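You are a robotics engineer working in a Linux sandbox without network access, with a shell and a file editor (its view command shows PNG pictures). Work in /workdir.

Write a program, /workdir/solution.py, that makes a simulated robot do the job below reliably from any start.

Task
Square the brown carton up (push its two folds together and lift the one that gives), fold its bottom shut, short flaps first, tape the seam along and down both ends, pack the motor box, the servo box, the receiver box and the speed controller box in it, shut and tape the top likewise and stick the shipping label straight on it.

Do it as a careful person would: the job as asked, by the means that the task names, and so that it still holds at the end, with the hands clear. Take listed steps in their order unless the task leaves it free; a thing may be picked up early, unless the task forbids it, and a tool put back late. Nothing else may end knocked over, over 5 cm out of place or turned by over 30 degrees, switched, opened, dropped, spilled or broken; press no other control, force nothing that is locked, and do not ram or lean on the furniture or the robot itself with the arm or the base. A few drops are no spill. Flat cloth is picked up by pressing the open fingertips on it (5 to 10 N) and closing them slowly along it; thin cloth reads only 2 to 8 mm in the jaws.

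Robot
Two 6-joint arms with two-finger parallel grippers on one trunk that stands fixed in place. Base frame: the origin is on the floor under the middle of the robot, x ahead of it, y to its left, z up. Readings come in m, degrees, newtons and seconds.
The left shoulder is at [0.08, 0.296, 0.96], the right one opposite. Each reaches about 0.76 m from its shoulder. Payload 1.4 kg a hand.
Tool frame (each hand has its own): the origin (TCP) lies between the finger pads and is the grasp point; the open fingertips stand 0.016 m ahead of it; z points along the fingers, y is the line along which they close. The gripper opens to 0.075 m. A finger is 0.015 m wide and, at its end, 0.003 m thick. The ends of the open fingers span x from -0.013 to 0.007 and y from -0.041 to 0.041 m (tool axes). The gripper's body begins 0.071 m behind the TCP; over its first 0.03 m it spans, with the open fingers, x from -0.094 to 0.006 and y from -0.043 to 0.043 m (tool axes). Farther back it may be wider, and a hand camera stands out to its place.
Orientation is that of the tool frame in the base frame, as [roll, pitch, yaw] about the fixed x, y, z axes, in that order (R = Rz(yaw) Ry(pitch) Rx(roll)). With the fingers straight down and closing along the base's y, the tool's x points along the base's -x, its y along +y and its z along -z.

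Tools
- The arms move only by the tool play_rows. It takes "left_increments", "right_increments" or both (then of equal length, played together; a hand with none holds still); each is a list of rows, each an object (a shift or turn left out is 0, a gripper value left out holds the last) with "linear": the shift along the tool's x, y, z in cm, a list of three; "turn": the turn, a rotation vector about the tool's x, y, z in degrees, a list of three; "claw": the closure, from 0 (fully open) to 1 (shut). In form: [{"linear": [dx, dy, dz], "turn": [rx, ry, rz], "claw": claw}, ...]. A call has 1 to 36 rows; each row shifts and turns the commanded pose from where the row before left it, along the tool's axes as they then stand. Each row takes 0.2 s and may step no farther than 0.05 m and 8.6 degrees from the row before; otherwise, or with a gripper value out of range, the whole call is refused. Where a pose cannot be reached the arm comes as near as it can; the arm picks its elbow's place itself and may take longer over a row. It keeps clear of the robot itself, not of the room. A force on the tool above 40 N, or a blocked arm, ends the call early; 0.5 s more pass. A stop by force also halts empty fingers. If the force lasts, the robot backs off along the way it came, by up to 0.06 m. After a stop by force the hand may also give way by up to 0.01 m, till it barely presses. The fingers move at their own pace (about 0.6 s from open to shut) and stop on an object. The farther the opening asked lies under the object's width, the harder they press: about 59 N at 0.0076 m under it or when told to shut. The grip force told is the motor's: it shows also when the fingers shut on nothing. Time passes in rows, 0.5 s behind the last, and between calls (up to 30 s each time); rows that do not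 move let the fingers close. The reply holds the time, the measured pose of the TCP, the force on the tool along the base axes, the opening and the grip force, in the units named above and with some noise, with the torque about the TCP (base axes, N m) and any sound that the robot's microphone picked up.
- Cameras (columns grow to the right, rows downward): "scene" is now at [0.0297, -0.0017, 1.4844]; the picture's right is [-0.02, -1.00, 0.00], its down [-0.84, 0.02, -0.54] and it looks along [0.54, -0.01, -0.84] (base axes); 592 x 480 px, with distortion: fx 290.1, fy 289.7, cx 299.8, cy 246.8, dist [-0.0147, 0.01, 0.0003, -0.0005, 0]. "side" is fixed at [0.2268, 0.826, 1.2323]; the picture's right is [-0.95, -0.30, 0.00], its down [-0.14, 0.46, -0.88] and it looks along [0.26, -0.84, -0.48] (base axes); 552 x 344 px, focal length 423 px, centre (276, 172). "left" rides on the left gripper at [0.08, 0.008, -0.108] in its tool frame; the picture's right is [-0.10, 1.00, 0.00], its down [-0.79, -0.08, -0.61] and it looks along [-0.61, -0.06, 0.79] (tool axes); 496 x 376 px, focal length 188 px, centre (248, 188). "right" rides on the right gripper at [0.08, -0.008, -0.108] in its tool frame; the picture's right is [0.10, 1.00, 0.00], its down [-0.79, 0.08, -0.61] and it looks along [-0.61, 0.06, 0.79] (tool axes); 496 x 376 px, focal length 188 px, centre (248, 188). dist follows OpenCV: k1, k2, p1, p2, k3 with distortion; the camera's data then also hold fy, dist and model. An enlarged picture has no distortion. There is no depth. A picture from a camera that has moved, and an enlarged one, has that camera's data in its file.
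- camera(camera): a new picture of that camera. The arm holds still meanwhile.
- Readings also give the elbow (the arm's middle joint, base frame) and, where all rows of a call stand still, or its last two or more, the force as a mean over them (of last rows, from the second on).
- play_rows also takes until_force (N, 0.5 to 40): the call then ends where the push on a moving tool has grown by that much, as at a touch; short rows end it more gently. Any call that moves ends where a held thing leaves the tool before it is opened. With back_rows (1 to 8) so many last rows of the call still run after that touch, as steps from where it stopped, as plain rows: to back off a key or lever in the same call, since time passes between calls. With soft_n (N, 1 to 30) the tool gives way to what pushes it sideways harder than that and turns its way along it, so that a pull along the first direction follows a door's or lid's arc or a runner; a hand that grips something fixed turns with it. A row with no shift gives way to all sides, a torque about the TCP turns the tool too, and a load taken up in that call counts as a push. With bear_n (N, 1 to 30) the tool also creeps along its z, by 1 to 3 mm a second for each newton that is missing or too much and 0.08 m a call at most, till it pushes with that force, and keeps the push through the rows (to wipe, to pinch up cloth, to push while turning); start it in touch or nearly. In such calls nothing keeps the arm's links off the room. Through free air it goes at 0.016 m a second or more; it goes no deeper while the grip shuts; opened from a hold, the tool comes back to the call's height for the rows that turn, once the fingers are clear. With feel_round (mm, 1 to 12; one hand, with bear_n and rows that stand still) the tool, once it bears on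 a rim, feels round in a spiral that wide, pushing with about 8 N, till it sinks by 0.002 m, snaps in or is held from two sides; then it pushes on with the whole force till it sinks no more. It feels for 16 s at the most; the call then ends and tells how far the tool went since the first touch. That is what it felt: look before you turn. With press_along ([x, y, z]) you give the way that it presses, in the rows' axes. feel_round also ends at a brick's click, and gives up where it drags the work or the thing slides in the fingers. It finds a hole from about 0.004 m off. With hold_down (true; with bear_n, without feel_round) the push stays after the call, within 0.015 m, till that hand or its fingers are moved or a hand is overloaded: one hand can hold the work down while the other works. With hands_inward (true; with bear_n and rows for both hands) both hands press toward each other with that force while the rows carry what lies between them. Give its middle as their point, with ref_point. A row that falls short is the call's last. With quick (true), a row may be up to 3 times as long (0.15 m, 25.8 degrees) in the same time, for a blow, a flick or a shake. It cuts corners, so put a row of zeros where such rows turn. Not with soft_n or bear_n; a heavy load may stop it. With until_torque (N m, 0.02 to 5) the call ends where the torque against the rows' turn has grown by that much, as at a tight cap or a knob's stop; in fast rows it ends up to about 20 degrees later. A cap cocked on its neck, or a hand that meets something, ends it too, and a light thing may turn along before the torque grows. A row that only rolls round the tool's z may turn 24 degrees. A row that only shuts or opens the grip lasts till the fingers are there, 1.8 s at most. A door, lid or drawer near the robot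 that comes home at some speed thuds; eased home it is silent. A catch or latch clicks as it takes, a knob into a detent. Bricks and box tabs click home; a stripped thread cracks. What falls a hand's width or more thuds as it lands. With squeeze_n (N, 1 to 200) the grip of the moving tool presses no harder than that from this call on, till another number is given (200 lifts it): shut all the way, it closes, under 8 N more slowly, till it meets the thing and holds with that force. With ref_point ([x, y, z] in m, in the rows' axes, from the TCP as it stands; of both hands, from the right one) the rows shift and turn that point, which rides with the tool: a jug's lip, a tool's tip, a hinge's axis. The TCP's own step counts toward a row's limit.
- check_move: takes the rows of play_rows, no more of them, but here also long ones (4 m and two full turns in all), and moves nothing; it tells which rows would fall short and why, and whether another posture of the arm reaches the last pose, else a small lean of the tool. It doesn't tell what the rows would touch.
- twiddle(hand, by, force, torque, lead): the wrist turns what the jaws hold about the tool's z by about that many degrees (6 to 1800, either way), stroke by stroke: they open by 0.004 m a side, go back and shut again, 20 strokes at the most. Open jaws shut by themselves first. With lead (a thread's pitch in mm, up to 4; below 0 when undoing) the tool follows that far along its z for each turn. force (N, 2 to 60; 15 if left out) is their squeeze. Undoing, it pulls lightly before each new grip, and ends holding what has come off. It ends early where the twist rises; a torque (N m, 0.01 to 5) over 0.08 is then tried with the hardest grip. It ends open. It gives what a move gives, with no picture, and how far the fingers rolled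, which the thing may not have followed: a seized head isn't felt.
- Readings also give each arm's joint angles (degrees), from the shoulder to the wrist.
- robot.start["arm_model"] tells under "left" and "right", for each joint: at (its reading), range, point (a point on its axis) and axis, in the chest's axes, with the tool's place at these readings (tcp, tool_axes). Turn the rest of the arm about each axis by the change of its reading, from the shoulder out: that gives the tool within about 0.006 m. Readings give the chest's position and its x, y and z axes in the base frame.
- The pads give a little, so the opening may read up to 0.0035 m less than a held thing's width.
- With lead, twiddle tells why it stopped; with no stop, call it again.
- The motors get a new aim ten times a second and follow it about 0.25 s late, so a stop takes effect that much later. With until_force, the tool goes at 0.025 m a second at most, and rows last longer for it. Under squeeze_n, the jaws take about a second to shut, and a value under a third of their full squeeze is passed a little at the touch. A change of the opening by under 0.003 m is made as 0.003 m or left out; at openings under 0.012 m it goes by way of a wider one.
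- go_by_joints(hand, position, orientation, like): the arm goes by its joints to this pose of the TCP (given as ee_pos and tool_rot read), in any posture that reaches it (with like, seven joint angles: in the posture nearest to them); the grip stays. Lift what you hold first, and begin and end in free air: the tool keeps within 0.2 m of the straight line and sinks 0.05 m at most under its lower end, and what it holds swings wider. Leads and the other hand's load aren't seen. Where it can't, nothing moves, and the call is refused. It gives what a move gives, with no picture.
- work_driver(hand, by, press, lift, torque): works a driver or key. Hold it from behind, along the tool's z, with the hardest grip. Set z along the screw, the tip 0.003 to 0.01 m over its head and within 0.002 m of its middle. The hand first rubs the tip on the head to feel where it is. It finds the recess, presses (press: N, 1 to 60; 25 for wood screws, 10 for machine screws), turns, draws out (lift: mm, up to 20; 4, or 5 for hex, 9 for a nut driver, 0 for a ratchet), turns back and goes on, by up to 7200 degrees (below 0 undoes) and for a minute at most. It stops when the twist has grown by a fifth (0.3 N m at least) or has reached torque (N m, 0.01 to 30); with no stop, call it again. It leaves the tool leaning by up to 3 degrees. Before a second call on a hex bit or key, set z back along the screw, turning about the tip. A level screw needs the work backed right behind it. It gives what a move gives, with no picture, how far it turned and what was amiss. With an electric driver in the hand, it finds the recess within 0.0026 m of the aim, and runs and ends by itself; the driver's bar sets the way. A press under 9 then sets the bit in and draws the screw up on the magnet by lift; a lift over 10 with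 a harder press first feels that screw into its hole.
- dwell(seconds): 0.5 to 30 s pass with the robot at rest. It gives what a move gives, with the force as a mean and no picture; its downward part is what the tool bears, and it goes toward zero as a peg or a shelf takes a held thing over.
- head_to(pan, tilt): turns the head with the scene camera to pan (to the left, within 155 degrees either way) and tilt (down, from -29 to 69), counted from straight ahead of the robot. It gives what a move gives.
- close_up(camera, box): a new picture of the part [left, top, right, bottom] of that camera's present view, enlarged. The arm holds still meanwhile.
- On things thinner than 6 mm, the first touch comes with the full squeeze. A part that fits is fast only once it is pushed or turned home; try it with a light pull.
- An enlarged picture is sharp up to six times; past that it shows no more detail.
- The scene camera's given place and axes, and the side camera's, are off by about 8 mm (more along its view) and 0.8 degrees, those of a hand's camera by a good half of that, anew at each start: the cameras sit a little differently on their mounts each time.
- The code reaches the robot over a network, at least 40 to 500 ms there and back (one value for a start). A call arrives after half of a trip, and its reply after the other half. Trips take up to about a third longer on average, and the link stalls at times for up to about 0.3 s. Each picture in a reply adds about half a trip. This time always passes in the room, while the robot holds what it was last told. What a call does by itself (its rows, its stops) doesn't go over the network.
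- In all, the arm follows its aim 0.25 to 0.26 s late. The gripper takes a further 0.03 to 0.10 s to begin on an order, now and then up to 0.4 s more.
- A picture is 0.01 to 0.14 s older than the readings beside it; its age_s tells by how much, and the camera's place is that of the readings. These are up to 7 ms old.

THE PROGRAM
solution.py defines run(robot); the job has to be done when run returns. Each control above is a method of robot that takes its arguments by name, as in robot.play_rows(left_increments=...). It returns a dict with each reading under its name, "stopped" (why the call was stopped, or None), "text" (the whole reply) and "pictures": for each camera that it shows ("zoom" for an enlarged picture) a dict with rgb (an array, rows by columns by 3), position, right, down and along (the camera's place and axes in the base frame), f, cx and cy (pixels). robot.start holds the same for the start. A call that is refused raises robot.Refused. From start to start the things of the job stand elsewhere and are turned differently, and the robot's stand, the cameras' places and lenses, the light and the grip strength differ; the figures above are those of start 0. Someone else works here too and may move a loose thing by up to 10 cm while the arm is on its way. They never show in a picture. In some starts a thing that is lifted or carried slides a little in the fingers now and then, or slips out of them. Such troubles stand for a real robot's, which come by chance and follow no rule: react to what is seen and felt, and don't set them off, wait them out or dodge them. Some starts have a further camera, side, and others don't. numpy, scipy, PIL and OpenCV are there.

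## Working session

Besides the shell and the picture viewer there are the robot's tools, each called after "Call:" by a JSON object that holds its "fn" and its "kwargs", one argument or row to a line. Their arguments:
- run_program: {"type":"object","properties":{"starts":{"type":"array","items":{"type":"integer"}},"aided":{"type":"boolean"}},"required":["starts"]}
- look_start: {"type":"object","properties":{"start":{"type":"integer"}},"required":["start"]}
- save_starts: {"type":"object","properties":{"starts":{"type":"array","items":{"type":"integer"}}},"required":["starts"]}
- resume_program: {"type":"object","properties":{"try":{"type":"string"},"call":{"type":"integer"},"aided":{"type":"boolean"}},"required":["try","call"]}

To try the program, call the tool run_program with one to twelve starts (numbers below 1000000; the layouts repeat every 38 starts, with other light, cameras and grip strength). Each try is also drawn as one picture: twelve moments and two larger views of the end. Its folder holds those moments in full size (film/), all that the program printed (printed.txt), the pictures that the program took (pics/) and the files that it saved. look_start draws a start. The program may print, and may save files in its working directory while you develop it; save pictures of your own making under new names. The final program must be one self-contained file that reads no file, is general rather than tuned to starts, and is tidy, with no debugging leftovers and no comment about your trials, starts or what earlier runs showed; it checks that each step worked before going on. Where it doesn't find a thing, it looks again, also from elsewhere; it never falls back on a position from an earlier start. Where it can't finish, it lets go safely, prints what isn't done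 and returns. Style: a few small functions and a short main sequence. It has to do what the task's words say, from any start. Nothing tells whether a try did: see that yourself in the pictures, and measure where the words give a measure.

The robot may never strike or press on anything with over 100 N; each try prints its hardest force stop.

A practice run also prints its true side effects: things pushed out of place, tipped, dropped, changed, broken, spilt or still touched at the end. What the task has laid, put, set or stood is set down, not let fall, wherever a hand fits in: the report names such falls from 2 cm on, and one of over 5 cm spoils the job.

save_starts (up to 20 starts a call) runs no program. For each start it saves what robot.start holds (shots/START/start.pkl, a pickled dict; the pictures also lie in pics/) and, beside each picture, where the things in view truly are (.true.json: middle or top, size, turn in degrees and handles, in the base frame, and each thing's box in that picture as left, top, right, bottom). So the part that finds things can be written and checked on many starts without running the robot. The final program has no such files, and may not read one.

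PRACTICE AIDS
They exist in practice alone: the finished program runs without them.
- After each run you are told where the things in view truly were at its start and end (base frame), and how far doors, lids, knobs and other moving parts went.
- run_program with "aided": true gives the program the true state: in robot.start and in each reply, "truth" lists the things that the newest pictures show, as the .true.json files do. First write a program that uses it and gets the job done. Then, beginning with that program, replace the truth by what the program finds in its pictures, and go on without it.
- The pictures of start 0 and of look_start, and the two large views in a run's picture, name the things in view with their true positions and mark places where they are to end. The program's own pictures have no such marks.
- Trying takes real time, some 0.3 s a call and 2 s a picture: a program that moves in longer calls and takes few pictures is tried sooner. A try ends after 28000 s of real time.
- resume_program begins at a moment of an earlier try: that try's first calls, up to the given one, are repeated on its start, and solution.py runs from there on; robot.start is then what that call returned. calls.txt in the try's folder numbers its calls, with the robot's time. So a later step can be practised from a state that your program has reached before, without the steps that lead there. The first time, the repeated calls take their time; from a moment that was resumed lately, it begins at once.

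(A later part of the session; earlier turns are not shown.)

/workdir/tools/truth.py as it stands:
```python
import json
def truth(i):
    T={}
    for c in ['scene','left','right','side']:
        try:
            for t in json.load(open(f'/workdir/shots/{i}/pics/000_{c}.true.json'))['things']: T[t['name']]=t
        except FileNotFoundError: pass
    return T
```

```bash
cd /workdir; cat src/boxes.py src/steps.py src/label.py
```

```text
def back_off(rig):
    """Takes both hands away from whatever they touch."""
    for hand in HANDS:
        p, R = rig.pose(hand)
        ways = [(p + d, R) for d in (0.05 * unit(Z - R[:, 2]), 0.04 * Z, -0.04 * R[:, 2])]
        if rig.room(hand)(rig.joints(hand, (p, R)))[0] < 0.02:
            rig.move({hand: [max(ways, key=lambda pose: rig.ease(hand, [pose]))]}, step=0.015)


def persist(rig, done, act, what, tries=4):
    """Acts till a thing is seen to be done."""
    for attempt in range(tries + 1):
        try:
            if done():
                return
            if attempt < tries:
                act()
        except Trouble as trouble:
            print("Once more, since %s." % trouble)
            let_go(rig)
    raise Trouble(what)


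def let_go(rig):
    """Backs off, and puts what a hand still holds back where it came from."""
    back_off(rig)
    for hand in list(rig.taken):
        if rig.gap(hand) > 0.005:
            set_down(rig, hand, rig.taken[hand])
        release(rig, hand, 0)


def must(rig, ways, **options):
    if not rig.move(ways, **options):
        raise Trouble("a hand was stopped")


def box_grip(block, lean, along=0.0, tilt=0.0):
    middle, axes, half = block
    return at(middle + (half[2] - 0.015) * Z + along * axes[:, 0], axes @ rot(X, tilt) @ rot(Y, -lean) @ DOWN)


def box_balls(block):
    middle, axes, half = block
    return np.column_stack([middle + np.vstack([CUBE, CUBE * (0, 1, 1)]) * (half - 0.01) @ axes.T, np.full(16, 0.012)])


def grip_ease(rig, hand, name, block, *way, spare=0.006):
    """The room and the reach that a hand has at a box, even if this lies a little farther off."""
    pose = box_grip(block, *way)
    over = pose[0] + 0.07 * Z + spare * unit(pose[0] - vec(0.06, 0.3 * SIDE[hand], TABLE)), pose[1]
    return rig.ease(hand, [up(pose, 0.002), up(pose, 0.03), over], 2 * block[2][1] + 0.02, [name, OTHER[hand]])


def best_grip(rig, hand, name, block, ways=None):
    """The easiest way (heading, lean, offset, tilt) for a hand to take a box, or None. A box taken askew turns in the jaws."""
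    middle, axes, half = block
    skews = [0] if ways else [0, -14, 14, -28, 28]
    ways = ways or [(lean, along, tilt) for tilt in (0, -10, 10, -20, 20) for along in (0, 0.02 - half[0]) for lean in (0, 10, 20, 30, 40, 45, 50)]
    best, found = -9, None
    for way, skew, turn in itertools.product(ways, skews, (0, 180)):
        cost = way[0] / 400 - 10 * way[1] + abs(way[2]) / 40 + abs(skew) / 50
        if 1 - cost > best and (way[1] == 0 or abs(skew) < 20):
            room = grip_ease(rig, hand, name, (middle, axes @ rot(Z, turn + skew), half), *way)
            if room > 0.001 and min(room / 0.007, 1) - cost > best:
                best, found = min(room / 0.007, 1) - cost, (heading(axes[:, 0]) + turn + skew, *way)
    return found


def take_box(rig, hand, name, yaw, *way):
    """Picks a box up, after a last look with the hand's own camera."""
    middle, axes, half = rig.seen[name]
    rig.travel(hand, up(box_grip((middle, rot(Z, yaw), half), *way), 0.07 - way[0] / 2000), opening=min(2 * half[1] + 0.024, OPEN))
    found = refit_box(rig.picture(hand, middle, 0.12), name, rig.seen[name])
    block = found and (found[0], rot(Z, yaw) @ axes.T @ found[1], half)
    if found is None or grip_ease(rig, hand, name, block, *way, spare=0) < -0.008:
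        raise Trouble("the %s has been moved" % name)
    pose, held, balls = box_grip(block, *way), box_grip(block, *way[:2]), box_balls(block)
    pick_up(rig, hand, name, pose, np.column_stack([(balls[:, :3] - held[0]) @ held[1], balls[:, 3]]), 2 * half[1] - 0.001, GENTLE)
    must(rig, {hand: [up(pose, 0.06)]}, step=0.02)
    check_hold(rig, hand, name, *way[:2], 0.02)


def check_hold(rig, hand, name, lean, along, slack):
    """Looks at the box in the fingers, and tells how far along its length it lies from where it should."""
    (p, R), half = rig.pose(hand), rig.seen[name][2]
    place, turn = box_grip((np.zeros(3), LEVEL, half), lean, along)
    axes = R @ turn.T
    slide = spot_slide(rig.picture(hand), name, (p - axes @ place, axes, half))
    if slide is None or abs(slide) > slack:
        raise Trouble("the %s lies badly in the fingers" % name)
    return slide


def release(rig, hand, by):
    rig.weight[hand], rig.load[hand] = (0.0, TIP), ()
    rig.taken.pop(hand, None)
    rig.grip(hand, min(rig.gap(hand) + by, OPEN), squeeze_n=FULL)


def set_down(rig, hand, pose):
    rig.travel(hand, up(pose, 0.07), [up(pose, 0.03)])
    rig.settle({hand: up(pose, 0.03)})
    rig.move({hand: [up(rig.aim(hand), -0.03)]}, step=0.012)
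    release(rig, hand, 0.016)
    rig.move({hand: [up(rig.aim(hand), 0.07)]}, step=0.025)


def pick_up(rig, hand, name, pose, balls, width, squeeze):
    """Comes down on a thing from just over it, and grips it. balls: its shape in the tool's axes."""
    must(rig, {hand: [up(pose, 0.04)]})
    rig.settle({hand: up(pose, 0.04)})
    must(rig, {hand: [up(rig.aim(hand), -0.04)]}, step=0.012, until_force=20)
    rig.grip(hand, 0, squeeze_n=squeeze)
    if abs(rig.gap(hand) - width) > 0.008:
        release(rig, hand, 0.02)
        raise Trouble("the %s is not in the fingers" % name)
    rig.things.pop(name, None)
    rig.load[hand], rig.taken[hand] = balls, pose


def free_spots(rig, hand, name, wish, suits):
    """Blocks where the hand can set a box down with room round it, and the lean that it needs, the nearest to a wish first."""
    half = rig.seen[name][2]
    others = [block for other, parts in rig.things.items() if other not in (name, "table") for block in parts]
    for spot in table_spots(rig, wish, 0.035):
        if clearance(np.r_[spot + 0.02 * Z, half[1]][None], others) > 0.02:
            pan = heading(spot - vec(0.06, 0.3 * SIDE[hand], 0))
            for turn in (0, -30, 30, -60, 60):
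                block = spot + half[2] * Z, rot(Z, pan + turn), half
                if clearance(box_balls(block), others) > 0.02 and suits(block):
                    yield block


def shift_box(rig, name, wishes):
    """Moves a box on the table. wishes: a hand, where it would best put the box, and a test of the place, in the order preferred."""
    for (hand, wish, suits), ways in itertools.product(wishes, (None, [(40, 0.0, 0)])):
        grip = best_grip(rig, hand, name, rig.seen[name], ways)
        for block in free_spots(rig, hand, name, wish, suits) if grip else ():
            if grip_ease(rig, hand, name, block, *grip[1:3]) > 0.001:
                park(rig, [OTHER[hand]])
                take_box(rig, hand, name, *grip)
                set_down(rig, hand, box_grip(block, *grip[1:3]))
                return note(rig, name, block)


def rolling_place(rig):
    return vec(max(0.405, rig.edges[0] + 0.085), 0.03)


def squaring_room(rig, x, but=()):
    """The room and the reach that are left when the flat carton is squared at a place."""
    tips = min(rig.ease(hand, [pose], 0, ["table", "carton", OTHER[hand], *but]) for hand, pose in fold_tips(x, 0.02).items())
    farthest = rig.joints("right", at(vec(*x[:2], TABLE + 0.094) + 0.11 * rot(Z, x[2]) @ X, rot(Z, x[2] - 90) @ rot(X, 35) @ DOWN))
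    fixed = rig.things["feeder"] + rig.things["tape gun"] + rig.things["card"]
    return min(tips, leeway(farthest[None]), clearance(np.column_stack([flat_rim(x), np.zeros(len(flat_rim(x)))]), fixed))


def flat_goal(rig):
    """The values of the flat carton at the nearest place where it can be squared."""
    near = max(0.355, rig.edges[0] + 0.075)
    goals = [np.r_[x, y, 90, rig.carton[3:]] for x in np.arange(near, max(near, 0.42) + 0.001, 0.01) for y in np.arange(-0.08, 0.09, 0.01)]
    return max(goals, key=lambda x: min(squaring_room(rig, x, BOXES), 0.022) - 0.02 * np.linalg.norm(x[:2] - rig.carton[:2]))


def flat_rim(x):
    grid = np.array(list(itertools.product(np.linspace(-0.18, 0.18, 10), np.linspace(-0.127, 0.127, 8), [0])))
    return vec(x[0], x[1], TABLE + 0.004) + grid @ rot(Z, x[2]).T


def work_space(rig):
    """Blocks that the carton and the hands need on the table."""
    goal = flat_goal(rig)
    way = [rig.carton + (goal - rig.carton) * t for t in np.linspace(0.25, 1, 4)]
    blocks = [(vec(*x[:2], TABLE), rot(Z, x[2]), vec(0.19, 0.135, 0.1)) for x in way]
    blocks.append((vec(goal[0] + 0.025, goal[1] - 0.215, TABLE), LEVEL, vec(0.095, 0.11, 0.1)))
    return blocks + [(vec(*place, TABLE), rot(Z, t), vec(0.175, 0.075, 0.1)) for t in (0, 45, 90, 135) for place in (rolling_place(rig), rig.station)]


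def clear_table(rig):
    """Moves the boxes that are in the way, or that only the left hand reaches, to the right."""
    def in_reach(block, name, ways=None):
        return best_grip(rig, "right", name, block, ways or [(lean, 0.0, 0) for lean in (10, 30, 50)])

    def aside(block, by=0.0):
        return clearance(box_balls(block), space) > by

    def astray():
        park(rig)
        blocks = {name: find(rig, name) for name in BOXES}
        return [name for name, block in blocks.items() if not aside(block) or not best_grip(rig, "right", name, block)]

    def shift():
        for name in astray():
            if shift_box(rig, name, [("right", vec(0.36, -0.34), lambda block: aside(block, 0.012) and in_reach(block, name)),
                                     ("left", vec(0.45, -0.2), lambda block: in_reach(block, name))]):
                return
    choose_station(rig)
    space = work_space(rig)
    persist(rig, lambda: not astray(), shift, "there is no room for the carton", 9)


def get_ready(rig):
    persist(rig, lambda: rig.ready, lambda: calibrate(rig), "the things on the table are not to be found", 2)


def wind_up(rig):
    """Lets go of everything, puts the tape gun back and takes the hands away, as far as that can be done."""
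    for step in (let_go, return_gun, park):
        try:
            step(rig)
        except Trouble as trouble:
            print("Not tidied up, since %s." % trouble)


JOB = {"find the things and make room": (get_ready, clear_table),
       "square the carton up": (lay_straight, square_up, stand_up),
       "shut and tape the bottom": (fold_short_flaps, ready_gun, fold_long_flaps, tape_seam),
       "pack the four boxes": (turn_upright, spread_short_flaps, spread_long_flaps, pack),
       "shut and tape the top": (fold_short_flaps, fold_long_flaps, tape_seam, return_gun),
       "stick the label on": (label_carton,)}


def run(robot):
    rig, left = Rig(robot), list(JOB)
    try:
        for steps in JOB.values():
            for step in steps:
                step(rig)
            left.pop(0)
        print("The carton is packed, taped and labelled.")
    except Exception as trouble:
        print("Stopped, since %s. Not done: %s." % (trouble, "; ".join(left)))
        wind_up(rig)


def label_grip(label, swing, bend, back=0.0, height=0.0):
    """The left hand's pose with one fingertip over and one under the label's near end, which it bends up."""
    middle, axes = label
    return at(middle + axes @ vec(-0.044 - back, 0, height), axes @ rot(Y, bend) @ rot(Z, swing) @ frame(X, y=Z))


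def label_place(rig):
    top, s, n = stance(rig, HINGE[270] + 0.002)
    return top - 0.012 * s - 0.022 * n, rot(Z, rig.carton[2])


def least_bend(rig, label, swing):
    """The least bend of the label with which the hand has room at the feeder."""
    for bend in range(10, 46, 5):
        if rig.ease("left", [label_grip(label, swing, bend, *step) for step in ((-0.005, 0), (0.03, 0), (0.02, 0.09))], 0.024, ["right", "feeder"]) > 0.008:
            return bend
    return 50


def take_label(rig):
    """Pinches the label's end where it stands out over the feeder and peels it off. Tells the fingers' swing."""
    park(rig)
    label = find(rig, "label")
    swing = min(range(-15, -41, -5), key=lambda swing: least_bend(rig, label, swing) + abs(swing + 25) / 2)
    rig.travel("left", label_grip(label, swing, least_bend(rig, label, swing), 0.02, 0.09), opening=0.024)
    near = spot_label(rig.picture("left", label[0], 0.12))
    if near is None or np.linalg.norm(near[0] - label[0]) > 0.03:
        raise Trouble("the label has been moved")
    grip = functools.partial(label_grip, note(rig, "label", near), swing, least_bend(rig, near, swing))
    must(rig, {"left": [grip(0.025, 0.03), grip(0.025)]}, step=0.02)
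    rig.settle({"left": grip(0.025)})
    must(rig, {"left": [(rig.aim("left")[0] + 0.025 * near[1][:, 0], rig.aim("left")[1])]}, step=0.01)
    rig.grip("left", 0)
    must(rig, {"left": [grip(0, 0.01), grip(0.01, 0.03), grip(0.02, 0.09)]}, step=0.008)
    rig.load["left"] = np.array([(*(TIP + rot(Y, swing) @ vec(side, -0.15 * far, far)), 0.02) for side in (-0.025, 0.025) for far in (0.03, 0.06, 0.09)])
    return swing


def rubbing(rig, along, across, height=0.0, force=0.0):
    """The right hand's aim with its shut fingertips at a place on the label."""
    (middle, axes), lean = label_place(rig), rot(Z, rig.carton[2] - 118) @ X
    return loaded("right", at(middle + axes @ vec(along, across, 0.003 + height), frame(-Z * cosd(42) - lean * sind(42), x=lean)), -force * Z)


def steadying(rig, height, force=0.0):
    """The left hand's aim with its shut fingertips on the carton, beyond the label."""
    top, s, n = stance(rig, HINGE[270] + 0.005)
    return loaded("left", at(top + 0.088 * s - 0.045 * n + height * Z, leaning(rig.carton[2] + 90, 40, rig.carton[2] - 90)), -force * Z)


def stick_label(rig):
    """Lays the label down, far end first, presses that end on, lets go of the other and rubs it all down."""
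    swing = take_label(rig)

    def grip(back, height):
        return label_grip(label_place(rig), swing, 33, back, height)
    for _ in range(3):
        rig.travel("left", grip(-0.025, 0.09))
        if follow_carton(rig, 0.11) < 0.012:
            break
    rig.settle({"left": grip(-0.025, 0.09)})
    must(rig, {"left": [grip(-0.025, 0.065), grip(-0.015, 0.045), grip(-0.006, 0.025), grip(0, 0.007)]}, step=0.008)
    rig.load["left"] = ()
    rig.travel("right", rubbing(rig, 0.035, 0, 0.04), opening=0)
    must(rig, {"right": [rubbing(rig, 0.035, 0, 0.005), rubbing(rig, 0.035, 0, 0, 6)]}, step=0.01)
    rig.grip("left", 0.012)
    must(rig, {"left": [grip(0.026, 0.01), grip(0.03, 0.07)]}, step=0.008)
    rig.travel("left", steadying(rig, 0.04), opening=0)
    must(rig, {"left": [steadying(rig, 0.005), steadying(rig, 0, 14)]}, step=0.01)
    strokes = (-0.046, 0), (-0.046, 0.024), (0.046, 0.024), (0.046, -0.024), (-0.046, -0.024)
    must(rig, {"right": [rubbing(rig, *spot, 0, 6) for spot in strokes] + [rubbing(rig, *strokes[-1], 0.05)]}, step=0.012)
    must(rig, {"left": [steadying(rig, 0.05)]}, step=0.012)


def label_skew(rig):
    """By how many degrees the label on the carton is turned against the seam, or None if there is none."""
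    find_carton(rig)
    top = stance(rig, HINGE[270] + 0.002)[0]
    label = spot_label(rig.picture("scene", top, 0.16), top[2])
    if label is not None and np.linalg.norm(label[0] - top) < 0.07:
        return abs(wrap(heading(label[1][:, 0]) - rig.carton[2], 90))


def label_carton(rig):
    move_carton(rig, rig.station, rig.seam, 0.025, 8)
    persist(rig, lambda: label_skew(rig) is not None, lambda: stick_label(rig), "the label is not on the carton", 3)
    if (label_skew(rig) or 0) > 8:
        raise Trouble("the label has stuck askew")
```

```bash
cd /workdir; cat src/tape.py
```

```text
# the grip for taping, with the hand's camera toward the roll
TAPING = rot(Y, -10) @ rot(Z, 180)


def gun_grip(gun, grip=TAPING):
    """The hand's pose on the gun's handle, in a grip given as its turn against the gun."""
    roller, axes = gun
    return roller + axes @ vec(-0.21, 0.033, -0.004), axes @ grip @ DOWN


def in_hand(points, grip=TAPING):
    """Points of the gun in the axes of the hand that holds it."""
    p, R = gun_grip((np.zeros(3), LEVEL), grip)
    return (points - p) @ R


def gun_ease(rig, guns, grip):
    return rig.ease("left", [up(gun_grip(gun, grip), height) for gun in guns for height in (0.01, 0.1)], 0.06, ["tape gun", "right", "table"])


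def moving_grip(rig, *guns):
    """The grip with the most room at all these places of the gun."""
    return max([rot(Y, -lean) for lean in range(0, 51, 5)] + [TAPING], key=lambda grip: min(gun_ease(rig, guns, grip), 0.03))


def gun_balls(grip=TAPING):
    return np.column_stack([in_hand(GUN_BALLS[:, :3], grip), GUN_BALLS[:, 3]])


def take_gun(rig, grip):
    park(rig, ["left"])
    gun = find(rig, "tape gun")
    rig.travel("left", up(gun_grip(gun, grip), 0.07), opening=0.06)
    gun = spot_handle(rig.picture("left"), gun)
    if gun is None:
        raise Trouble("the tape gun has been moved")
    pose = gun_grip(gun, grip)
    pick_up(rig, "left", "tape gun", pose, gun_balls(grip), 0.021, FULL)
    rig.home = rig.home or gun
    rig.weight["left"] = 4.0, in_hand(vec(-0.125, 0.04, 0), grip)
    must(rig, {"left": [up(pose, 0.1)]}, step=0.02)


def put_gun(rig, gun, grip):
    set_down(rig, "left", gun_grip(gun, grip))
    note(rig, "tape gun", gun)


def gun_rests(rig, home):
    """Places for the gun at which the hand can take it either way round, the handiest first."""
    front, _, left = rig.edges
    others = rig.things["feeder"] + rig.things["card"] + [(vec(*rig.station, TABLE), LEVEL, vec(0.3, 0.2, 0.1))]
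    others += [block for name in BOXES for block in rig.things.get(name, ())]
    for spot, turn in itertools.product(table_spots(rig, vec(0.36, 0.42), 0.05), (0, -10, 10)):
        axes = rot(Z, heading(spot - vec(0.06, 0.3, 0)) + 85 + turn)
        gun = spot + 0.029 * Z - axes @ vec(-0.21, 0.033, 0), axes
        hub = gun[0] + axes @ HUB_PLACE
        if hub[0] > front + 0.065 and hub[1] < left - 0.09 and clearance(np.column_stack([gun[0] + GUN_BALLS[:, :3] @ axes.T, GUN_BALLS[:, 3]]), others) > 0.015:
            if gun_ease(rig, [gun], TAPING) > 0.02 and gun_ease(rig, [gun, home], moving_grip(rig, gun, home)) > 0.004:
                yield gun


def move_gun(rig, goal, slack):
    def there():
        park(rig)
        roller, axes = find(rig, "tape gun")
        return np.linalg.norm(roller - goal[0] + (axes - goal[1]) @ HUB_PLACE) < slack and np.linalg.norm(turn_of(axes.T @ goal[1])) < 10

    def act():
        grip = moving_grip(rig, rig.seen["tape gun"], goal)
        take_gun(rig, grip)
        put_gun(rig, goal, grip)
    persist(rig, there, act, "the tape gun does not come to its place")


def ready_gun(rig):
    """Lays the gun across, so that the hand can take it in the turned grip."""
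    park(rig)
    rig.rest = next(gun_rests(rig, find(rig, "tape gun")), None)
    if rig.rest is None:
        raise Trouble("there is no room to turn the tape gun")
    move_gun(rig, rig.rest, 0.03)


def return_gun(rig):
    if rig.home:
        move_gun(rig, rig.home, 0.03)


def holding(rig, height, down=0.0, back=0.0, dip=0.0):
    """The right hand's aim with its open fingers on both long flaps, near the far end. dip: how far the left finger is turned down."""
    top, s, n = stance(rig, HINGE[rig.roll] + 0.007)
    lean = rot(Z, -122) @ s
    R = frame(-Z * cosd(70) - lean * sind(70), x=lean) @ rot(Z, -dip)
    return loaded("right", at(top + 0.058 * s - 0.008 * n + height * Z, R), -down * Z - back * s)


def hold_flaps(rig):
    """Presses the long flaps shut, the left one first, lest a fingertip get under it."""
    rig.travel("right", holding(rig, 0.085, dip=12), opening=OPEN)
    expect_flaps(rig, 0, 90)
    must(rig, {"right": [holding(rig, 0.06, dip=12), holding(rig, 0.03, 4, dip=12), holding(rig, 0.012, 7, dip=10), holding(rig, 0.003, 10), holding(rig, 0, 15, 2)]}, step=0.02)
    follow_carton(rig, 0.03)


def roller_at(rig, along, height, tilt, ahead=0.0, down=0.0):
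    """The left hand's aim for the gun's roller at a place by the seam, pushing ahead and down."""
    top, s, n = stance(rig, HINGE[rig.roll] + 0.002)
    nose = -Z * cosd(tilt) - s * sind(tilt)
    gun = top + along * s + height * Z, np.column_stack([nose, np.cross(nose, n), -n])
    return loaded("left", gun_grip(gun), ahead * s - down * Z, in_hand(np.zeros(3)))


def taping_room(rig, place, yaw):
    """The least room that the carton, the arms and the gun would have while taping at a place."""
    trial, fixed, rooms = copy.copy(rig), FIXED + rig.things["feeder"] + rig.things["card"], []
    for trial.roll in HINGE:
        trial.carton = np.r_[place, yaw, 90, np.zeros(8)]
        points = (-0.15, -0.02, -8), (-0.14, -0.04, -8), (-0.118, 0.022, -8), (0.135, -0.008, 55), (0.118, -0.06, 55), (0.16, -0.06, 35)
        left = np.array([joints_for("left", *roller_at(trial, *point)) for point in points])
        right = np.array([joints_for("right", *pose) for pose in (holding(trial, 0), holding(trial, 0.085), long_tip(trial, "right", 0, 0.07, 0.038))])
        balls, (middle, s, n) = arm_balls("left", left, 0.02, gun_balls()), stance(trial, TABLE + 0.05)
        rooms += [clearance(balls, fixed).min(), clearance(balls[:3], [], arm_balls("right", right, OPEN)[0]).min() - 0.015, 2 * leeway(left), 2 * leeway(right),
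                  clearance(np.r_[middle, 0.12][None], fixed)]
    return min(rooms)


def choose_station(rig):
    """Settles where the carton stands while it is shut and taped, and the heading of its seam."""
    near = rolling_place(rig)[0]
    trials = [(vec(x, y), yaw) for x in np.arange(near, max(near, 0.44) + 0.011, 0.01) for y in np.arange(0, 0.11, 0.02) for yaw in range(24, 46, 3)]
    rig.station, rig.seam = max(trials, key=lambda trial: taping_room(rig, *trial))


def roller_place(rig):
    """Where the roller is: along the seam, across it and over it."""
    (p, R), (top, s, n) = rig.pose("left"), stance(rig, HINGE[rig.roll] + 0.002)
    return (p + R @ in_hand(np.zeros(3)) - top) @ np.column_stack([s, n, Z])


def roll_tape(rig, shift, *legs):
    """Leads the roller along legs of way points, shifted along and across the seam, and steers it back onto the seam after each."""
    _, s, n = stance(rig)
    for leg in legs:
        rig.move({"left": [(p + shift[0] * s + shift[1] * n, R) for p, R in [roller_at(rig, *point) for point in leg]]}, step=0.009, turn=5)
        shift[1] -= np.clip(0.7 * roller_place(rig)[1], -0.008, 0.008)


def clamp(rig, back, height, ahead=0.0, down=0.0):
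    """The right hand's aim with one finger on the taped seam and the other behind the near end wall."""
    top, s, n = stance(rig, HINGE[rig.roll] + 0.002)
    R = frame(s * sind(30) - Z * cosd(30), x=n)
    point = TIP + 0.039 * np.sign(R[:, 1] @ s) * Y
    return loaded("right", at(top - (0.0464 + back) * s + height * Z, R, point), ahead * s - down * Z, point)


def start_strip(rig, shift):
    """Rolls the tape up the near end and onto the held flaps, and takes the holding hand away. Tells whether it has taken."""
    p, R = roller_at(rig, -0.15, -0.02, -8)
    rig.travel("left", (p - 0.05 * stance(rig)[2], R))
    must(rig, {"left": [(p, R)]}, step=0.015)
    rig.heard = ""
    roll_tape(rig, shift, [(-0.14, -0.04, -8)], [(-0.116, -0.04, -8, 5)])
    shift[0] = np.clip(roller_place(rig)[0] + 0.12, -0.01, 0.025)
    roll_tape(rig, shift, [(-0.12, -0.04, -8, 4.5), (-0.12, -0.002, -8, 4.5), (-0.12, 0.012, -8, 4), (-0.114, 0.024, -8, 2), (-0.092, 0.024, -6)])
    for height in (0.034, 0.044):
        if roller_place(rig)[0] < shift[0] - 0.106:
            roll_tape(rig, shift, [(-0.088, height, -6)])
    roll_tape(rig, shift, [(-0.088, 0.012, -6, 0, 2)])
    if roller_place(rig)[0] < shift[0] - 0.104:
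        return False
    roll_tape(rig, shift, [(-0.085, 0.012, -6, 0, 8)], [(-0.063, 0.012, -2, 0, 8)])
    p, R = holding(rig, 0.05)
    must(rig, {"right": [(p, R), (p + 0.015 * Z + 0.11 * stance(rig)[2], R)]})
    return "rip" in rig.heard and "snap" not in rig.heard


def lay_strip(rig, shift):
    """Rolls the tape along the seam till the roller drops over the far edge, while the right hand keeps the carton from sliding."""
    roll_tape(rig, shift, [(-0.005, 0.012, 8, 0, 8)], [(0.055, 0.012, 25, 0, 8)])
    follow_carton(rig, 0.03)
    rig.travel("right", clamp(rig, 0.02, 0.03))
    rig.move({"right": [clamp(rig, 0.01, 0.005), clamp(rig, 0, 0, 0, 10)]}, step=0.01)
    roll_tape(rig, shift, [(0.075, 0.012, 38, 0, 5), (0.085, 0.012, 47, 0, 2)])
    edge, _, level = roller_place(rig)
    for along in np.arange(0.112, 0.16, 0.006):
        roll_tape(rig, shift, [(along, level - 0.022, 49)])
        ahead, _, height = roller_place(rig)
        if height < level - 0.013:
            break
        if height > level - 0.005:
            edge = ahead
    shift[0] = np.clip(edge + 0.019, ahead - 0.02, ahead - 0.002) - 0.12


def end_strip(rig, shift):
    """Rolls the tape down the far end, where the blade cuts it as the gun is tilted."""
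    rig.move({"right": [clamp(rig, 0, 0, 4, 10)]})
    rig.heard = ""
    roll_tape(rig, shift, [(0.12, -0.012, 52), (0.12, -0.012, 52, -5)])
    for _ in range(2):
        if "rip" not in rig.heard:
            shift[0] -= 0.005
            roll_tape(rig, shift, [(0.12, -0.012, 52, -5)])
    roll_tape(rig, shift, [(0.12, -0.03, 54, -5), (0.12, -0.061, 55, -5)])
    for tilt in (45, 35, 28, 21):
        if "snap" not in rig.heard:
            roll_tape(rig, shift, [(0.12, -0.061, tilt, -5)])
    roll_tape(rig, shift, [(0.125, -0.06, 38), (0.145, -0.055, 38)])
    rig.move({"right": [clamp(rig, 0, 0, 0, 5), clamp(rig, 0.01, 0.03), clamp(rig, 0.03, 0.06)]})


def run_tape(rig):
    if bare_seam(rig) > 7:
        fold_long_flaps(rig)
    move_carton(rig, rig.station, rig.seam)
    take_gun(rig, TAPING)
    if follow_carton(rig, 0.11) > 0.012:
        raise Trouble("the carton has been moved")
    hold_flaps(rig)
    shift = np.zeros(2)
    if start_strip(rig, shift):
        lay_strip(rig, shift)
        end_strip(rig, shift)
    else:
        rig.move({"left": [up(rig.pose("left"), 0.03), roller_at(rig, -0.15, 0.04, -8)]}, step=0.02)
        rig.move({"right": [up(rig.pose("right"), 0.07)]})
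        expect_flaps(rig, 0, 55)
    park(rig, ["right"])
    put_gun(rig, rig.rest, TAPING)


def bare_spots(rig, pic, line):
    """At how many places of a line the colour is neither fuller nor glossier than that of the card on either side."""
    def colour(aside):
        u, v = np.clip(project(pic, line + np.multiply.outer((-aside, aside), stance(rig)[2])[:, None]).astype(int), 0, np.array(pic["shown"].shape[::-1]) - 1).T
        return colours(pic["rgb"])[1:, v, u]
    return ((1, 2) @ np.maximum(colour(0.005).min(axis=2) - colour(0.04).max(axis=2), 0) < 0.11).sum()


def tail(rig, end):
    """Places down the near (-1) or the far (1) end of the carton that the tape should cover."""
    top, s, _ = stance(rig, HINGE[rig.roll] + 0.002)
    return [top + 0.109 * end * s - depth * Z for depth in (0.012, 0.018, 0.024)]


def bare_seam(rig):
    """At how many of fifteen places along the seam and down the near end the head sees no tape."""
    find_carton(rig)
    top, s, _ = stance(rig, HINGE[rig.roll] + 0.002)
    return bare_spots(rig, rig.picture("scene", top, 0.2), [top + along * s for along in np.linspace(-0.095, 0.095, 12)] + tail(rig, -1))


def far_end_picture(rig):
    """The end that the head cannot see, through the left hand's open fingers."""
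    top, s, _ = stance(rig, HINGE[rig.roll])

    def view(turn, tilt):
        way = rig.carton[2] + turn
        return top + 0.11 * s + 0.085 * rot(Z, way) @ X + 0.065 * Z, leaning(180, tilt, way + 180)
    turn, tilt = max(itertools.product(range(30, 61, 5), range(0, 41, 10)), key=lambda v: min(rig.ease("left", [view(*v)], OPEN), 0.025) - (v[0] + v[1]) / 1e4)
    rig.travel("left", view(turn, tilt), opening=OPEN)
    return rig.picture("left", top + 0.11 * s, 0.1)


def taped(rig):
    """Whether the tape shows along the seam and down both ends."""
    return bare_seam(rig) <= 1 and bare_spots(rig, far_end_picture(rig), tail(rig, 1)) <= 1


def tape_seam(rig):
    persist(rig, lambda: taped(rig), lambda: run_tape(rig), "the tape does not hold", 3)


def turn_upright(rig):
    roll_to(rig, 180, rolling_place(rig) + (0.03, 0))
    roll_to(rig, 270, packing_place(rig))
    move_carton(rig, packing_place(rig), 90)


def packing_place(rig):
    return vec(max(0.38, rig.edges[0] + 0.065), 0.0)


def slot_grip(name):
    """The lean and the offset with which a box is held for its place in the carton."""
    _, where, along = SLOTS[name]
    return 6 + 150 * (where + along), along, 0


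def slot_way(rig, name, shift=0.0):
    """The right hand's poses from over the carton down to a box's place in it."""
    floor, s, n = stance(rig, TABLE + 0.0075)
    (lane, where, _), (lean, along, _), half = SLOTS[name], slot_grip(name), rig.seen[name][2]
    poses = []
    for height, out, extra in ((0.19, 1, 18 - lean), (0.12, 1, (18 - lean) / 4), (0.075, 1, 0), (0.048, 0.15, 0), (0.004, 0, 0)):
        axes = rot(Z, rig.carton[2]) @ rot(X, -9 if lane > 0 else 7 * (1 - out)) @ rot(Y, -extra)
        middle = floor + (half[2] + height) * Z + (lane + out * (0.008 - 0.75 * lane)) * n + (where + shift - out * (where + along - 0.015) * (out == 1 or where > 0)) * s
        poses.append(box_grip((middle, axes, half), lean, along))
    return poses


def in_carton(rig, name):
    """Whether the right hand's camera sees a box of this colour in the carton."""
    floor, s, n = stance(rig, TABLE + 0.02)
    rig.travel("right", slot_way(rig, name)[0])
    pic = rig.picture("right", floor, 0.16)
    inside = covered(pic, project(pic, floor + CUBE * (0.103, 0.073, 0.015) @ np.array([s, n, Z])))
    return (coloured(pic, *BOXES[name][1]) & inside).sum() * pixel_size(pic, floor) ** 2 > 0.0006


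def pack_box(rig, name):
    def grip(block):
        return best_grip(rig, "right", name, block, [slot_grip(name)])
    flap_angles(rig, 2, -90, 30)
    for _ in range(2):
        if not grip(find(rig, name)):
            shift_box(rig, name, [("right", vec(0.36, -0.34), grip)])
            park(rig)
    if not grip(rig.seen[name]):
        raise Trouble("the %s cannot be taken" % name)
    take_box(rig, "right", name, *grip(rig.seen[name]))
    rig.travel("right", slot_way(rig, name)[0])
    slide = check_hold(rig, "right", name, *slot_grip(name)[:2], 0.013)
    way = slot_way(rig, name, -slide)
    must(rig, {"right": way[1:-1]}, step=0.015)
    for shift in (0, -0.008, 0.008):
        over, place = slot_way(rig, name, shift - slide)[-2:]
        rig.move({"right": [over]})
        rig.move({"right": [place]}, step=0.01, until_force=14)
        if rig.pose("right")[0][2] < place[0][2] + 0.008:
            break
    release(rig, "right", 0.011)
    rig.move({"right": way[-2::-1]}, step=0.025)


def pack(rig):
    for name in SLOTS:
        persist(rig, lambda: in_carton(rig, name), lambda: pack_box(rig, name), "the %s does not get into the carton" % name)
```

```bash
cd /workdir; cat src/harness.py; cat tools/dry.py; cat tools/passes.py; cat tools/sub.py; cat /tmp/lib.py
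```

```text
# ---------------- development only ----------------
import pickle, glob, traceback, time, os
STEPS = [step for steps in JOB.values() for step in steps]
np.set_printoptions(precision=4, suppress=True, linewidth=200, legacy='1.25')
class H: calls = 0; album = []; truth = {}; fresh = {}; tag = ''; logs = {}; verbose = False; staged = 0; moves = []
import builtins
LOG = []
def print(*a):
    line = ' '.join(str(x) for x in a); LOG.append(line); open('log.txt', 'a').write(line + '\n')
    if globals().get('LOUD') or 'FAILED' in line or 'Once more' in line or 'Not done' in line: builtins.print(line[:300])
class Spy:
    def __init__(s, robot): s.robot, s.start, s.Refused = robot, robot.start, robot.Refused
    def __getattr__(s, name):
        def call(**kw):
            H.calls += 1
            r = getattr(s.robot, name)(**kw)
            if r.get('pictures'):
                H.fresh = {t['name']: t for t in r.get('truth') or []}; H.truth.update(H.fresh)
            elif 'clock' in r:
                H.clock = r['clock']
                extra = [l[:130] for l in r['text'].split('\n') if l and not l.startswith(('left_', 'right_', 'chest', 'head', 'clock', 'left joints', 'right joints', 'stops so far', 'hardest press'))]
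                if extra: print('   #%d' % H.calls, H.tag, *extra)
            return r
        return call
def say(*a): print('   #%d' % H.calls, *[np.round(x, 4) if isinstance(x, (float, np.ndarray)) else x for x in a])
_picture = Rig.picture
def picture(rig, camera, place=None, half=None):
    pic = _picture(rig, camera, place, half)
    H.album.append(dict(tag=H.tag, call=H.calls, camera=camera, truth=H.fresh, pic=dict(pic, rgb=cv2.imencode('.jpg', pic['rgb'][..., ::-1], [1, 97])[1], shown=cv2.imencode('.png', pic['shown'])[1])))
    return pic
Rig.picture = picture
def spy_on(name, report):
    f = globals()[name]
    def g(*a, **k):
        r = f(*a, **k); report(r, *a, **k); return r
    globals()[name] = g
def r_note(r, rig, name, found):
    t = H.truth.get({'tape gun': 'red tape gun', 'label': 'shipping label'}.get(name, name))
    p = found[0] - (found[1] @ vec(0.1415, -0.0505, 0) if name == 'tape gun' else 0)
    if H.verbose or t and np.linalg.norm(p - t['centre']) > 0.005 and H.tag != 'get_ready':
        say('note', name, p, t and (1000 * (p - t['centre'])).round(), t and round(wrap(heading(found[1][:, 0]) - t['yaw'] - 90 * (name == 'label'), 180)))
spy_on('note', r_note)
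spy_on('adjust', lambda r, rig, s, t: H.logs.update(sightings=[(h, q, dict(p, rgb=None, shown=None), g, u) for h, q, p, g, u in s], touches=t, error=rig.error, mount=rig.mount))
def true_carton(shear):
    T = {n[13:]: t for n, t in H.fresh.items() if n.startswith('brown carton')}
    if '' not in T: return None
    th = ([T[k]['now'] for k in ('left wall', 'right wall') if k in T] + [180 - T[k]['now'] for k in ('back wall',) if k in T] + [np.nan])[0]
    return T[''], th, [T.get('%s %s flap' % (w, e), {}).get('now', np.nan) for e in ('bottom', 'top') for w in ('front', 'back', 'right', 'left')]
def ints(v): return ' '.join('?' if np.isnan(a) else '%d' % round(a) for a in v)
def r_fit(r, rig, edges, reach, turn, free=(), rolls=None):
    share, x, roll = r
    if reach == 0.01: return
    t = true_carton(x[3]); H.album[-1].update(expect=rig.carton.copy(), roll=rig.roll, fit=x, true=t, args=(reach, turn, free, rolls))
    if not H.verbose and H.tag in ('lay_straight',) and share > 0.08: return
    if reach == 0.11 and share > 0.025 and np.linalg.norm(x[:2] - rig.carton[:2]) < 0.008 and not H.verbose: return
    err = t and carton_panels(x, roll)[0, 0] - t[0]['centre']
    say('carton' if reach != 0.11 else 'stays?', 'r%d' % roll, ints(x[:4] * (1000, 1000, 1, 1)), '|', ints(x[[k for k, _ in free if k > 3]]), 's%.2f' % share,
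        *(['err', ints(np.r_[1000 * err, wrap(x[2] - t[0]['yaw'], 180), x[3] - t[1]])] + (['flaps', ints(t[2])] if np.isfinite(t[2]).any() else []) if t else []))
_move = Rig.move
def move(rig, ways, **k):
    if H.staged and len(ways) == 2 and H.calls < globals().get('UNTIL', 9999) or H.staged == 2:
        for i in range(max(map(len, ways.values()))):
            ok = _move(rig, {h: [w[min(i, len(w) - 1)]] for h, w in ways.items()}, **k)
            say(i, *[x for h in ways for x in (h[0], ints(1000 * rig.tip(h) - (0, 0, 720)), 'F', ints(rig.force(h)))])
            if not ok: break
    else: ok = _move(rig, ways, **k)
    H.moves.append((H.calls, H.tag, {h: (ways[h][-1], rig.pose(h), rig.force(h), rig.gap(h)) for h in ways}))
    return ok
Rig.move = move
spy_on('fit_carton', r_fit)
def snapshot(rig, k):
    pickle.dump(dict(step=k, calls=H.calls, rig={a: b for a, b in rig.__dict__.items() if a not in ('robot', 'reply', 'view')}, view=dict(rig.view, rgb=np.zeros(rig.view['rgb'].shape, bool)), truth=H.truth), open('snap%02d.pkl' % k, 'wb'))
def run(robot):
    spy = Spy(robot); first = 0
    if 'RESUME' in globals() and robot.start.get('clock', 9) > 5:
        if 'left_ee_pos' not in robot.start: robot.start.update(spy.dwell(seconds=0.5))
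        snap = pickle.load(open(glob.glob('/workdir/runs/%03d_start%d/snap%02d.pkl' % RESUME)[0], 'rb'))
        rig = Rig(spy); rig.__dict__.update(snap['rig']); rig.view = snap['view']; first = snap['step']; H.calls += snap['calls']; H.truth = snap['truth']
        rig.things['bench'] = side_bench(*rig.edges[:2])
    else: rig = Rig(spy)
    try:
        for k, step in list(enumerate(STEPS))[first:globals().get('LAST', 99)]:
            H.tag = step.__name__; t0 = time.process_time(); step(rig); snapshot(rig, k + 1)
            print('== %d %s done: call %d, clock %d, cpu %d' % (k + 1, H.tag, H.calls, H.clock, time.process_time() - t0))
    except Exception:
        print('FAILED in', H.tag, 'call', H.calls, ' | '.join(l.strip() for l in traceback.format_exc().split('\n')[-12:] if 'line' in l or 'Trouble' in l or 'Error' in l or 'Refused' in l).replace('File "/workdir/solution.py", ', ''))
    pickle.dump((H.album, dict(H.logs, moves=H.moves)), open('album.pkl', 'wb'))
def r_handle(r, pic, gun):
    t = H.truth.get('red tape gun'); G = t and rot(Z, t['yaw'])
    say('handle', r and ints(1000 * (r[0] - gun[0] + (r[1] - gun[1]) @ GUN_BLOCKS[1][0])), r and t and ('err', ints(1000 * (r[0] + r[1] @ GUN_BLOCKS[1][0] - t['centre'] - G @ (GUN_BLOCKS[1][0] + (0.1415, -0.0505, 0))) @ G), round(wrap(heading(r[1][:, 0]) - t['yaw']), 1)))
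spy_on('spot_handle', r_handle)
def r_roll(r, rig, shift, *legs):
    if H.verbose or globals().get('ROLLS'):
        (p, R), (top, s, n) = rig.pose('left'), stance(rig, HINGE[rig.roll] + 0.002); q = p + R @ in_hand(np.zeros(3)) - top; G = R @ gun_grip((np.zeros(3), LEVEL))[1].T
        say('roller', legs[-1][-1], 'at', ints(1000 * vec(q @ s, q @ n, q[2])), 'al', round(np.degrees(np.arctan2(-G[:, 0] @ s, -G[2, 0]))), 'shift', ints(1000 * shift), 'gap', round(1000 * rig.gap('left')))
_roll = roll_tape
def roll_tape(rig, shift, *legs):
    for leg in legs: _roll(rig, shift, leg); r_roll(None, rig, shift, leg)
def restore(rig, call, x=None, gun=False):
    A, L = pickle.load(open('/workdir/runs/%03d_start%d/album.pkl' % RESUME[:2], 'rb'))
    if x: expect(rig, vec(*x[:2]) / 1000, x[2])
    if gun: rig.weight['left'] = 4.0, in_hand(vec(-0.125, 0.04, 0)); rig.load['left'] = gun_balls(); rig.things.pop('tape gun', None); rig.taken['left'] = gun_grip(rig.rest)
    for c, tag, m in L['moves']:
        for h in m:
            if c <= call: rig.sent[h] = rig.order(h, m[h][0]) if h == 'right' or c > call - 25 else rig.sent[h]
def peek(rig):
    rig.picture("scene", stance(rig, HINGE[rig.roll])[0], 0.2); t = true_carton(90); top, s, n = stance(rig)
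    if t: say('peek', ints(1000 * (vec(*t[0]['centre']) - carton_panels(rig.carton, rig.roll)[0, 0]) @ np.column_stack([s, n])), 'yaw', wrap(t[0]['yaw'] - rig.carton[2], 180).round(), 'flaps', ints(t[2]))


spy_on('spot_slide', lambda r, pic, name, block: (r is None or abs(r) > 0.005) and say('slide', name, r, name in H.fresh and ints(1000 * (vec(*H.fresh[name]['centre']) - block[0]) @ block[1])))
_bare = bare_spots
def bare_spots(rig, pic, line):
    r = _bare(rig, pic, line); H.album[-1]['line'] = line
    if r and r < 12: say('bare', r, 'of', len(line))
    return r
def r_picture(r, rig, camera, *a):
    t = H.fresh.get('red tape gun')
    if t and rig.weight['left'][0]:
        p, R = rig.pose('left'); say('gun in hand', ints(1000 * (vec(*t['centre']) - p) @ R))
_picture2 = Rig.picture
def picture2(rig, *a):
    r = _picture2(rig, *a); r_picture(r, rig, *a); return r
Rig.picture = picture2
def r_labelled(r, rig):
    t = H.fresh.get('shipping label'); top, s, n = stance(rig)
    if r is not None and t: say('label at', round(r, 1), ints(1000 * (vec(*t['centre']) - top) @ np.column_stack([s, n])), t['centre'][2], 'turn', round(wrap(t['yaw'] - H.fresh['brown carton']['yaw'], 90), 1))
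spy_on('label_skew', r_labelled)
import sys,time,traceback,glob,pickle,os
sys.path.insert(0,'/workdir/tools')
from truth import truth
exec(''.join(open('/workdir/src/%s.py'%n).read() for n in 'base body see carton rig look boxes fold tape label steps'.split() if os.path.exists('/workdir/src/%s.py'%n)).replace('> 0.203','> 0'))
np.set_printoptions(precision=3,suppress=True,linewidth=200,legacy='1.25')
class Fake:
    Refused=RuntimeError
    def __init__(s):
        s.P={h:pose_at(h,AWAY) for h in HANDS}; s.g={h:OPEN for h in HANDS}; s.width=0; s.calls=0; s.worst={}; s.start=s.reply()
    def reply(s):
        r=dict(stopped=None,text='heard: rip',clock=0)
        for h in HANDS: r.update({h+'_ee_pos':s.P[h][0],h+'_tool_rot':Rotation.from_matrix(s.P[h][1]).as_euler('xyz',degrees=True),h+'_contact_force':[0,0,0],h+'_finger_gap':s.g[h]})
        return r
    def dwell(s,**k): return s.reply()
    def low(s,key,v):
        if v<s.worst.get(key,(9,))[0]: s.worst[key]=(v,[f.name for f in traceback.extract_stack() if f.filename=='<string>' and f.name not in ('<lambda>','must','move','persist','act','<module>')][-2:])
    def play_rows(s,left_increments=None,right_increments=None,**k):
        s.calls+=1; rig=s.rig; Q={}; n=len(left_increments or right_increments)
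        for h,rows in (('left',left_increments),('right',right_increments)):
            Q[h]=[]
            for r in rows or [None]*n:
                if r:
                    p,R=s.P[h]; s.P[h]=p+R@vec(*r['linear'])/100,R@Rotation.from_rotvec(r['turn'],degrees=True).as_matrix()
                    if 'claw' in r: s.g[h]=max(OPEN*(1-r['claw']),s.width if h==s.hand else 0) if s.width else OPEN*(1-r['claw'])
                Q[h].append(joints_for(h,*s.P[h]))
        s.width=0; B={h:arm_balls(h,np.array(Q[h]),s.g[h],rig.load[h]) for h in HANDS}
        for h,rows in (('left',left_increments),('right',right_increments)):
            if rows:
                s.low('joint'+h[0],margin(np.array(Q[h]))/1000)
                s.low('fixed',clearance(B[h],FIXED).min())
                for name,parts in rig.things.items():
                    if name not in ('table','carton',s.target): s.low(name,clearance(B[h],parts).min())
                nl=len(rig.load[h]); s.low('table',clearance(B[h][:,14:B[h].shape[1]-nl],[TABLE_BLOCK]).min())
        D=np.array([cdist(l[:,:3],r[:,:3])-l[:,3:]-r[:,3] for l,r in zip(B['left'],B['right'])]); s.low('arms',D.min())
        if VERB>1 and D.min()<LIM: print('  arms',s.calls,round(1000*D.min()),np.unravel_index(D.argmin(),D.shape),D.shape,'L' if left_increments else '','R' if right_increments else '')
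        return s.reply()
def world(i):
    T=truth(i); robot=Fake(); rig=robot.rig=Rig(robot); robot.target=None
    pic=pickle.load(open(f'/workdir/shots/{i}/start.pkl','rb'))['pictures']['scene']; E=pickle.load(open('/workdir/v/lay.pkl','rb'))[i]
    rig.edges=E['edges']; rig.things['card']=[E['card']]; rig.things['bench']=side_bench(*rig.edges[:2])
    for n in BOXES: note(rig,n,(vec(*E[n][0]),rot(Z,E[n][1]),vec(*BOXES[n][0])))
    note(rig,'label',(vec(*E['label'][0]),rot(Z,wrap(E['label'][1]+90,180))))
    G=rot(Z,E['gun'][1]); note(rig,'tape gun',(vec(*E['gun'][0])+G@vec(0.1415,-0.0505,0),G))
    c,y=E['carton']; note_carton(rig,np.r_[(vec(*c)+0.075*rot(Z,y)@X)[:2],y+180,2,np.zeros(8)],0)
    return rig
Rig.picture=lambda rig,*a: rig
def find(rig,name,pictures=None): return note(rig,name,rig.seen[name])
def fit_carton(rig,*a): return 1,rig.carton,rig.roll
def carton_edges(*a): pass
def spot_slide(*a): return 0.0
def refit_box(rig,name,b): rig.robot.target=name; return rig.seen[name]
def spot_handle(rig,gun): rig.robot.target='tape gun'; return gun
_grip=Rig.grip
def grip(rig,hand,opening,**k):
    t=rig.robot.target
    if opening==0 and t: rig.robot.hand=hand; rig.robot.width={'tape gun':0.022,'label':0.0001}.get(t) or 2*rig.seen[t][2][1]
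    return _grip(rig,hand,opening,**k)
Rig.grip=grip
def in_carton(rig,name): rig.travel('right',slot_way(rig,name)[0]); return name not in rig.things
def taped(rig): park(rig); return rig.carton[upper_flaps(rig,0)].min()>85 and far_end_picture(rig)
_roller_at=roller_at
def roller_at(rig,along,height,tilt,*f): return _roller_at(rig,along,height,tilt)
_rp=roller_place
def roller_place(rig):
    w=rig.pose; rig.pose=rig.aim; r=_rp(rig); del rig.pose; return r
_shift=shift_box
def shift_box(rig,name,w):
    a=rig.seen[name][0]; r=_shift(rig,name,w); LOG.append(name[:3]+('%s>%s'%((a[:2]*100).round().astype(int),(r[0][:2]*100).round().astype(int)) if r else '!')); return r
if os.path.exists('/workdir/tools/dry_extra.py'): exec(open('/workdir/tools/dry_extra.py').read())
_order=Rig.order
def order(rig,hand,pose):
    try: return _order(rig,hand,pose)
    except Trouble: print('  reach',hand,rig.joints(hand,pose).round(),[f.name for f in traceback.extract_stack() if f.filename=='<string>'][-5:]); raise
Rig.order=order
def go(i,last=99):
    global LOG
    LOG=[]; rig=world(i); t0=time.time(); out=[]
    for step in [s for ss in JOB.values() for s in ss][1:last]:
        rig.robot.worst={}
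        try: step(rig)
        except Exception as e:
            out.append('FAIL %s %r %s'%(step.__name__,e,[f.name for f in traceback.extract_tb(e.__traceback__)][-3:])); break
        finally: out+=['%s:%s %d(%s)'%(step.__name__[:9],k[:6],round(v*1000),'/'.join(w)) for k,(v,w) in rig.robot.worst.items() if v<LIM]
    print(i,'calls',rig.robot.calls,'cpu %d'%(time.time()-t0),*(LOG if VERB else [len(LOG)]),*out,flush=True); return rig
LIM=float(os.environ.get('LIM',0.001)); VERB=int(os.environ.get('V',0))
if __name__=='__main__':
    import multiprocessing as mp
    def f(i): go(i,int(os.environ.get('LAST',99)))
    with mp.Pool(2) as P: P.map(f,[int(a) for a in sys.argv[1:]] or range(38),1)
import re,glob,sys
for f in sorted(glob.glob('/workdir/runs/%s_start*/log.txt'%(sys.argv[1] if len(sys.argv)>1 else '12[069]'))):
    L=open(f).read().split('\n'); heard={}
    for l in L:
        m=re.match(r'\s+#(\d+) tape_seam heard: (.*)',l)
        if m: heard[int(m[1])]=''.join(w[0] for w in m[2].split(', '))
    for i,l in enumerate(L):
        if 'roller (-0.14,' in l:
            c0=int(re.match(r'\s+#(\d+)',l)[1]); g=[x for x in L[:i] if 'gun in hand' in x][-1].split('hand ')[1]; car=[x for x in L[:i] if ' carton r' in x][-1].split()
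            out=[]
            for x in L[i+1:i+25]:
                m=re.match(r'\s+#(\d+) roller \((.*?)\) at (\S+) (\S+) (\S+) al (\S+) shift (\S+)',x)
                if m:
                    if float(m[2].split(',')[0])>0 or m[2].startswith('-0.14'): break
                    out.append('%s,%s%s'%(m[3],m[5],'/'+heard[int(m[1])] if int(m[1]) in heard else ''))
            s=' '.join(out)
            if len(sys.argv)<3 or 's' in s: print(f.split('/')[3][:3]+f.split('start')[1].split('/')[0].rjust(3),car[2][1:].rjust(3),g.ljust(10),s)
def sub(f,a,b):
    f='/workdir/src/%s.py'%f; s=open(f).read(); assert s.count(a)==1,(f,a,s.count(a)); open(f,'w').write(s.replace(a,b))
def redef(f,name,new):
    import re
    f='/workdir/src/%s.py'%f; s=open(f).read()
    m=re.search(r'^def %s\(.*?(?=^\n\n(?:def|class|#|[A-Z]) ?|\Z)'%name,s,re.S|re.M); assert m,name
    s=s[:m.start()]+(new.strip('\n')+'\n' if new else '')+s[m.end()+(0 if new else 2):]; open(f,'w').write(s)
def add(f,new):
    open('/workdir/src/%s.py'%f,'a').write('\n\n'+new.strip('\n')+'\n')
exec(open('/workdir/tools/common.py').read())
def get(run,s):
    A,L=pickle.load(open('/workdir/runs/%03d_start%d/album.pkl'%(run,s),'rb'))
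    for a in A: a['pic']['rgb']=cv2.imdecode(a['pic']['rgb'],1)[...,::-1].copy(); a['pic']['shown']=cv2.imdecode(a['pic']['shown'],0)
    return A,L
def sheet(ims,cols=4,w=400):
    ims=[Image.fromarray(i) if isinstance(i,np.ndarray) else i for i in ims]
    montage([i.resize((w,int(w*i.size[1]/i.size[0]))) for i in ims],'/workdir/v/b.png',cols,1)
import types
def rig_of(run,s,k):
    snap=pickle.load(open('/workdir/runs/%03d_start%d/snap%02d.pkl'%(run,s,k),'rb'))
    rig=Rig.__new__(Rig); rig.__dict__.update(snap['rig'])
    rep={}
    for h in HANDS:
        p,R=pose_at(h,AWAY); rep[h+'_ee_pos']=p; rep[h+'_tool_rot']=Rotation.from_matrix(R).as_euler('xyz',degrees=True); rep[h+'_finger_gap']=0
    rig.reply=rep; return rig
for f in ('boxes','fold','tape','label'): exec(open('/workdir/src/%s.py'%f).read())
```

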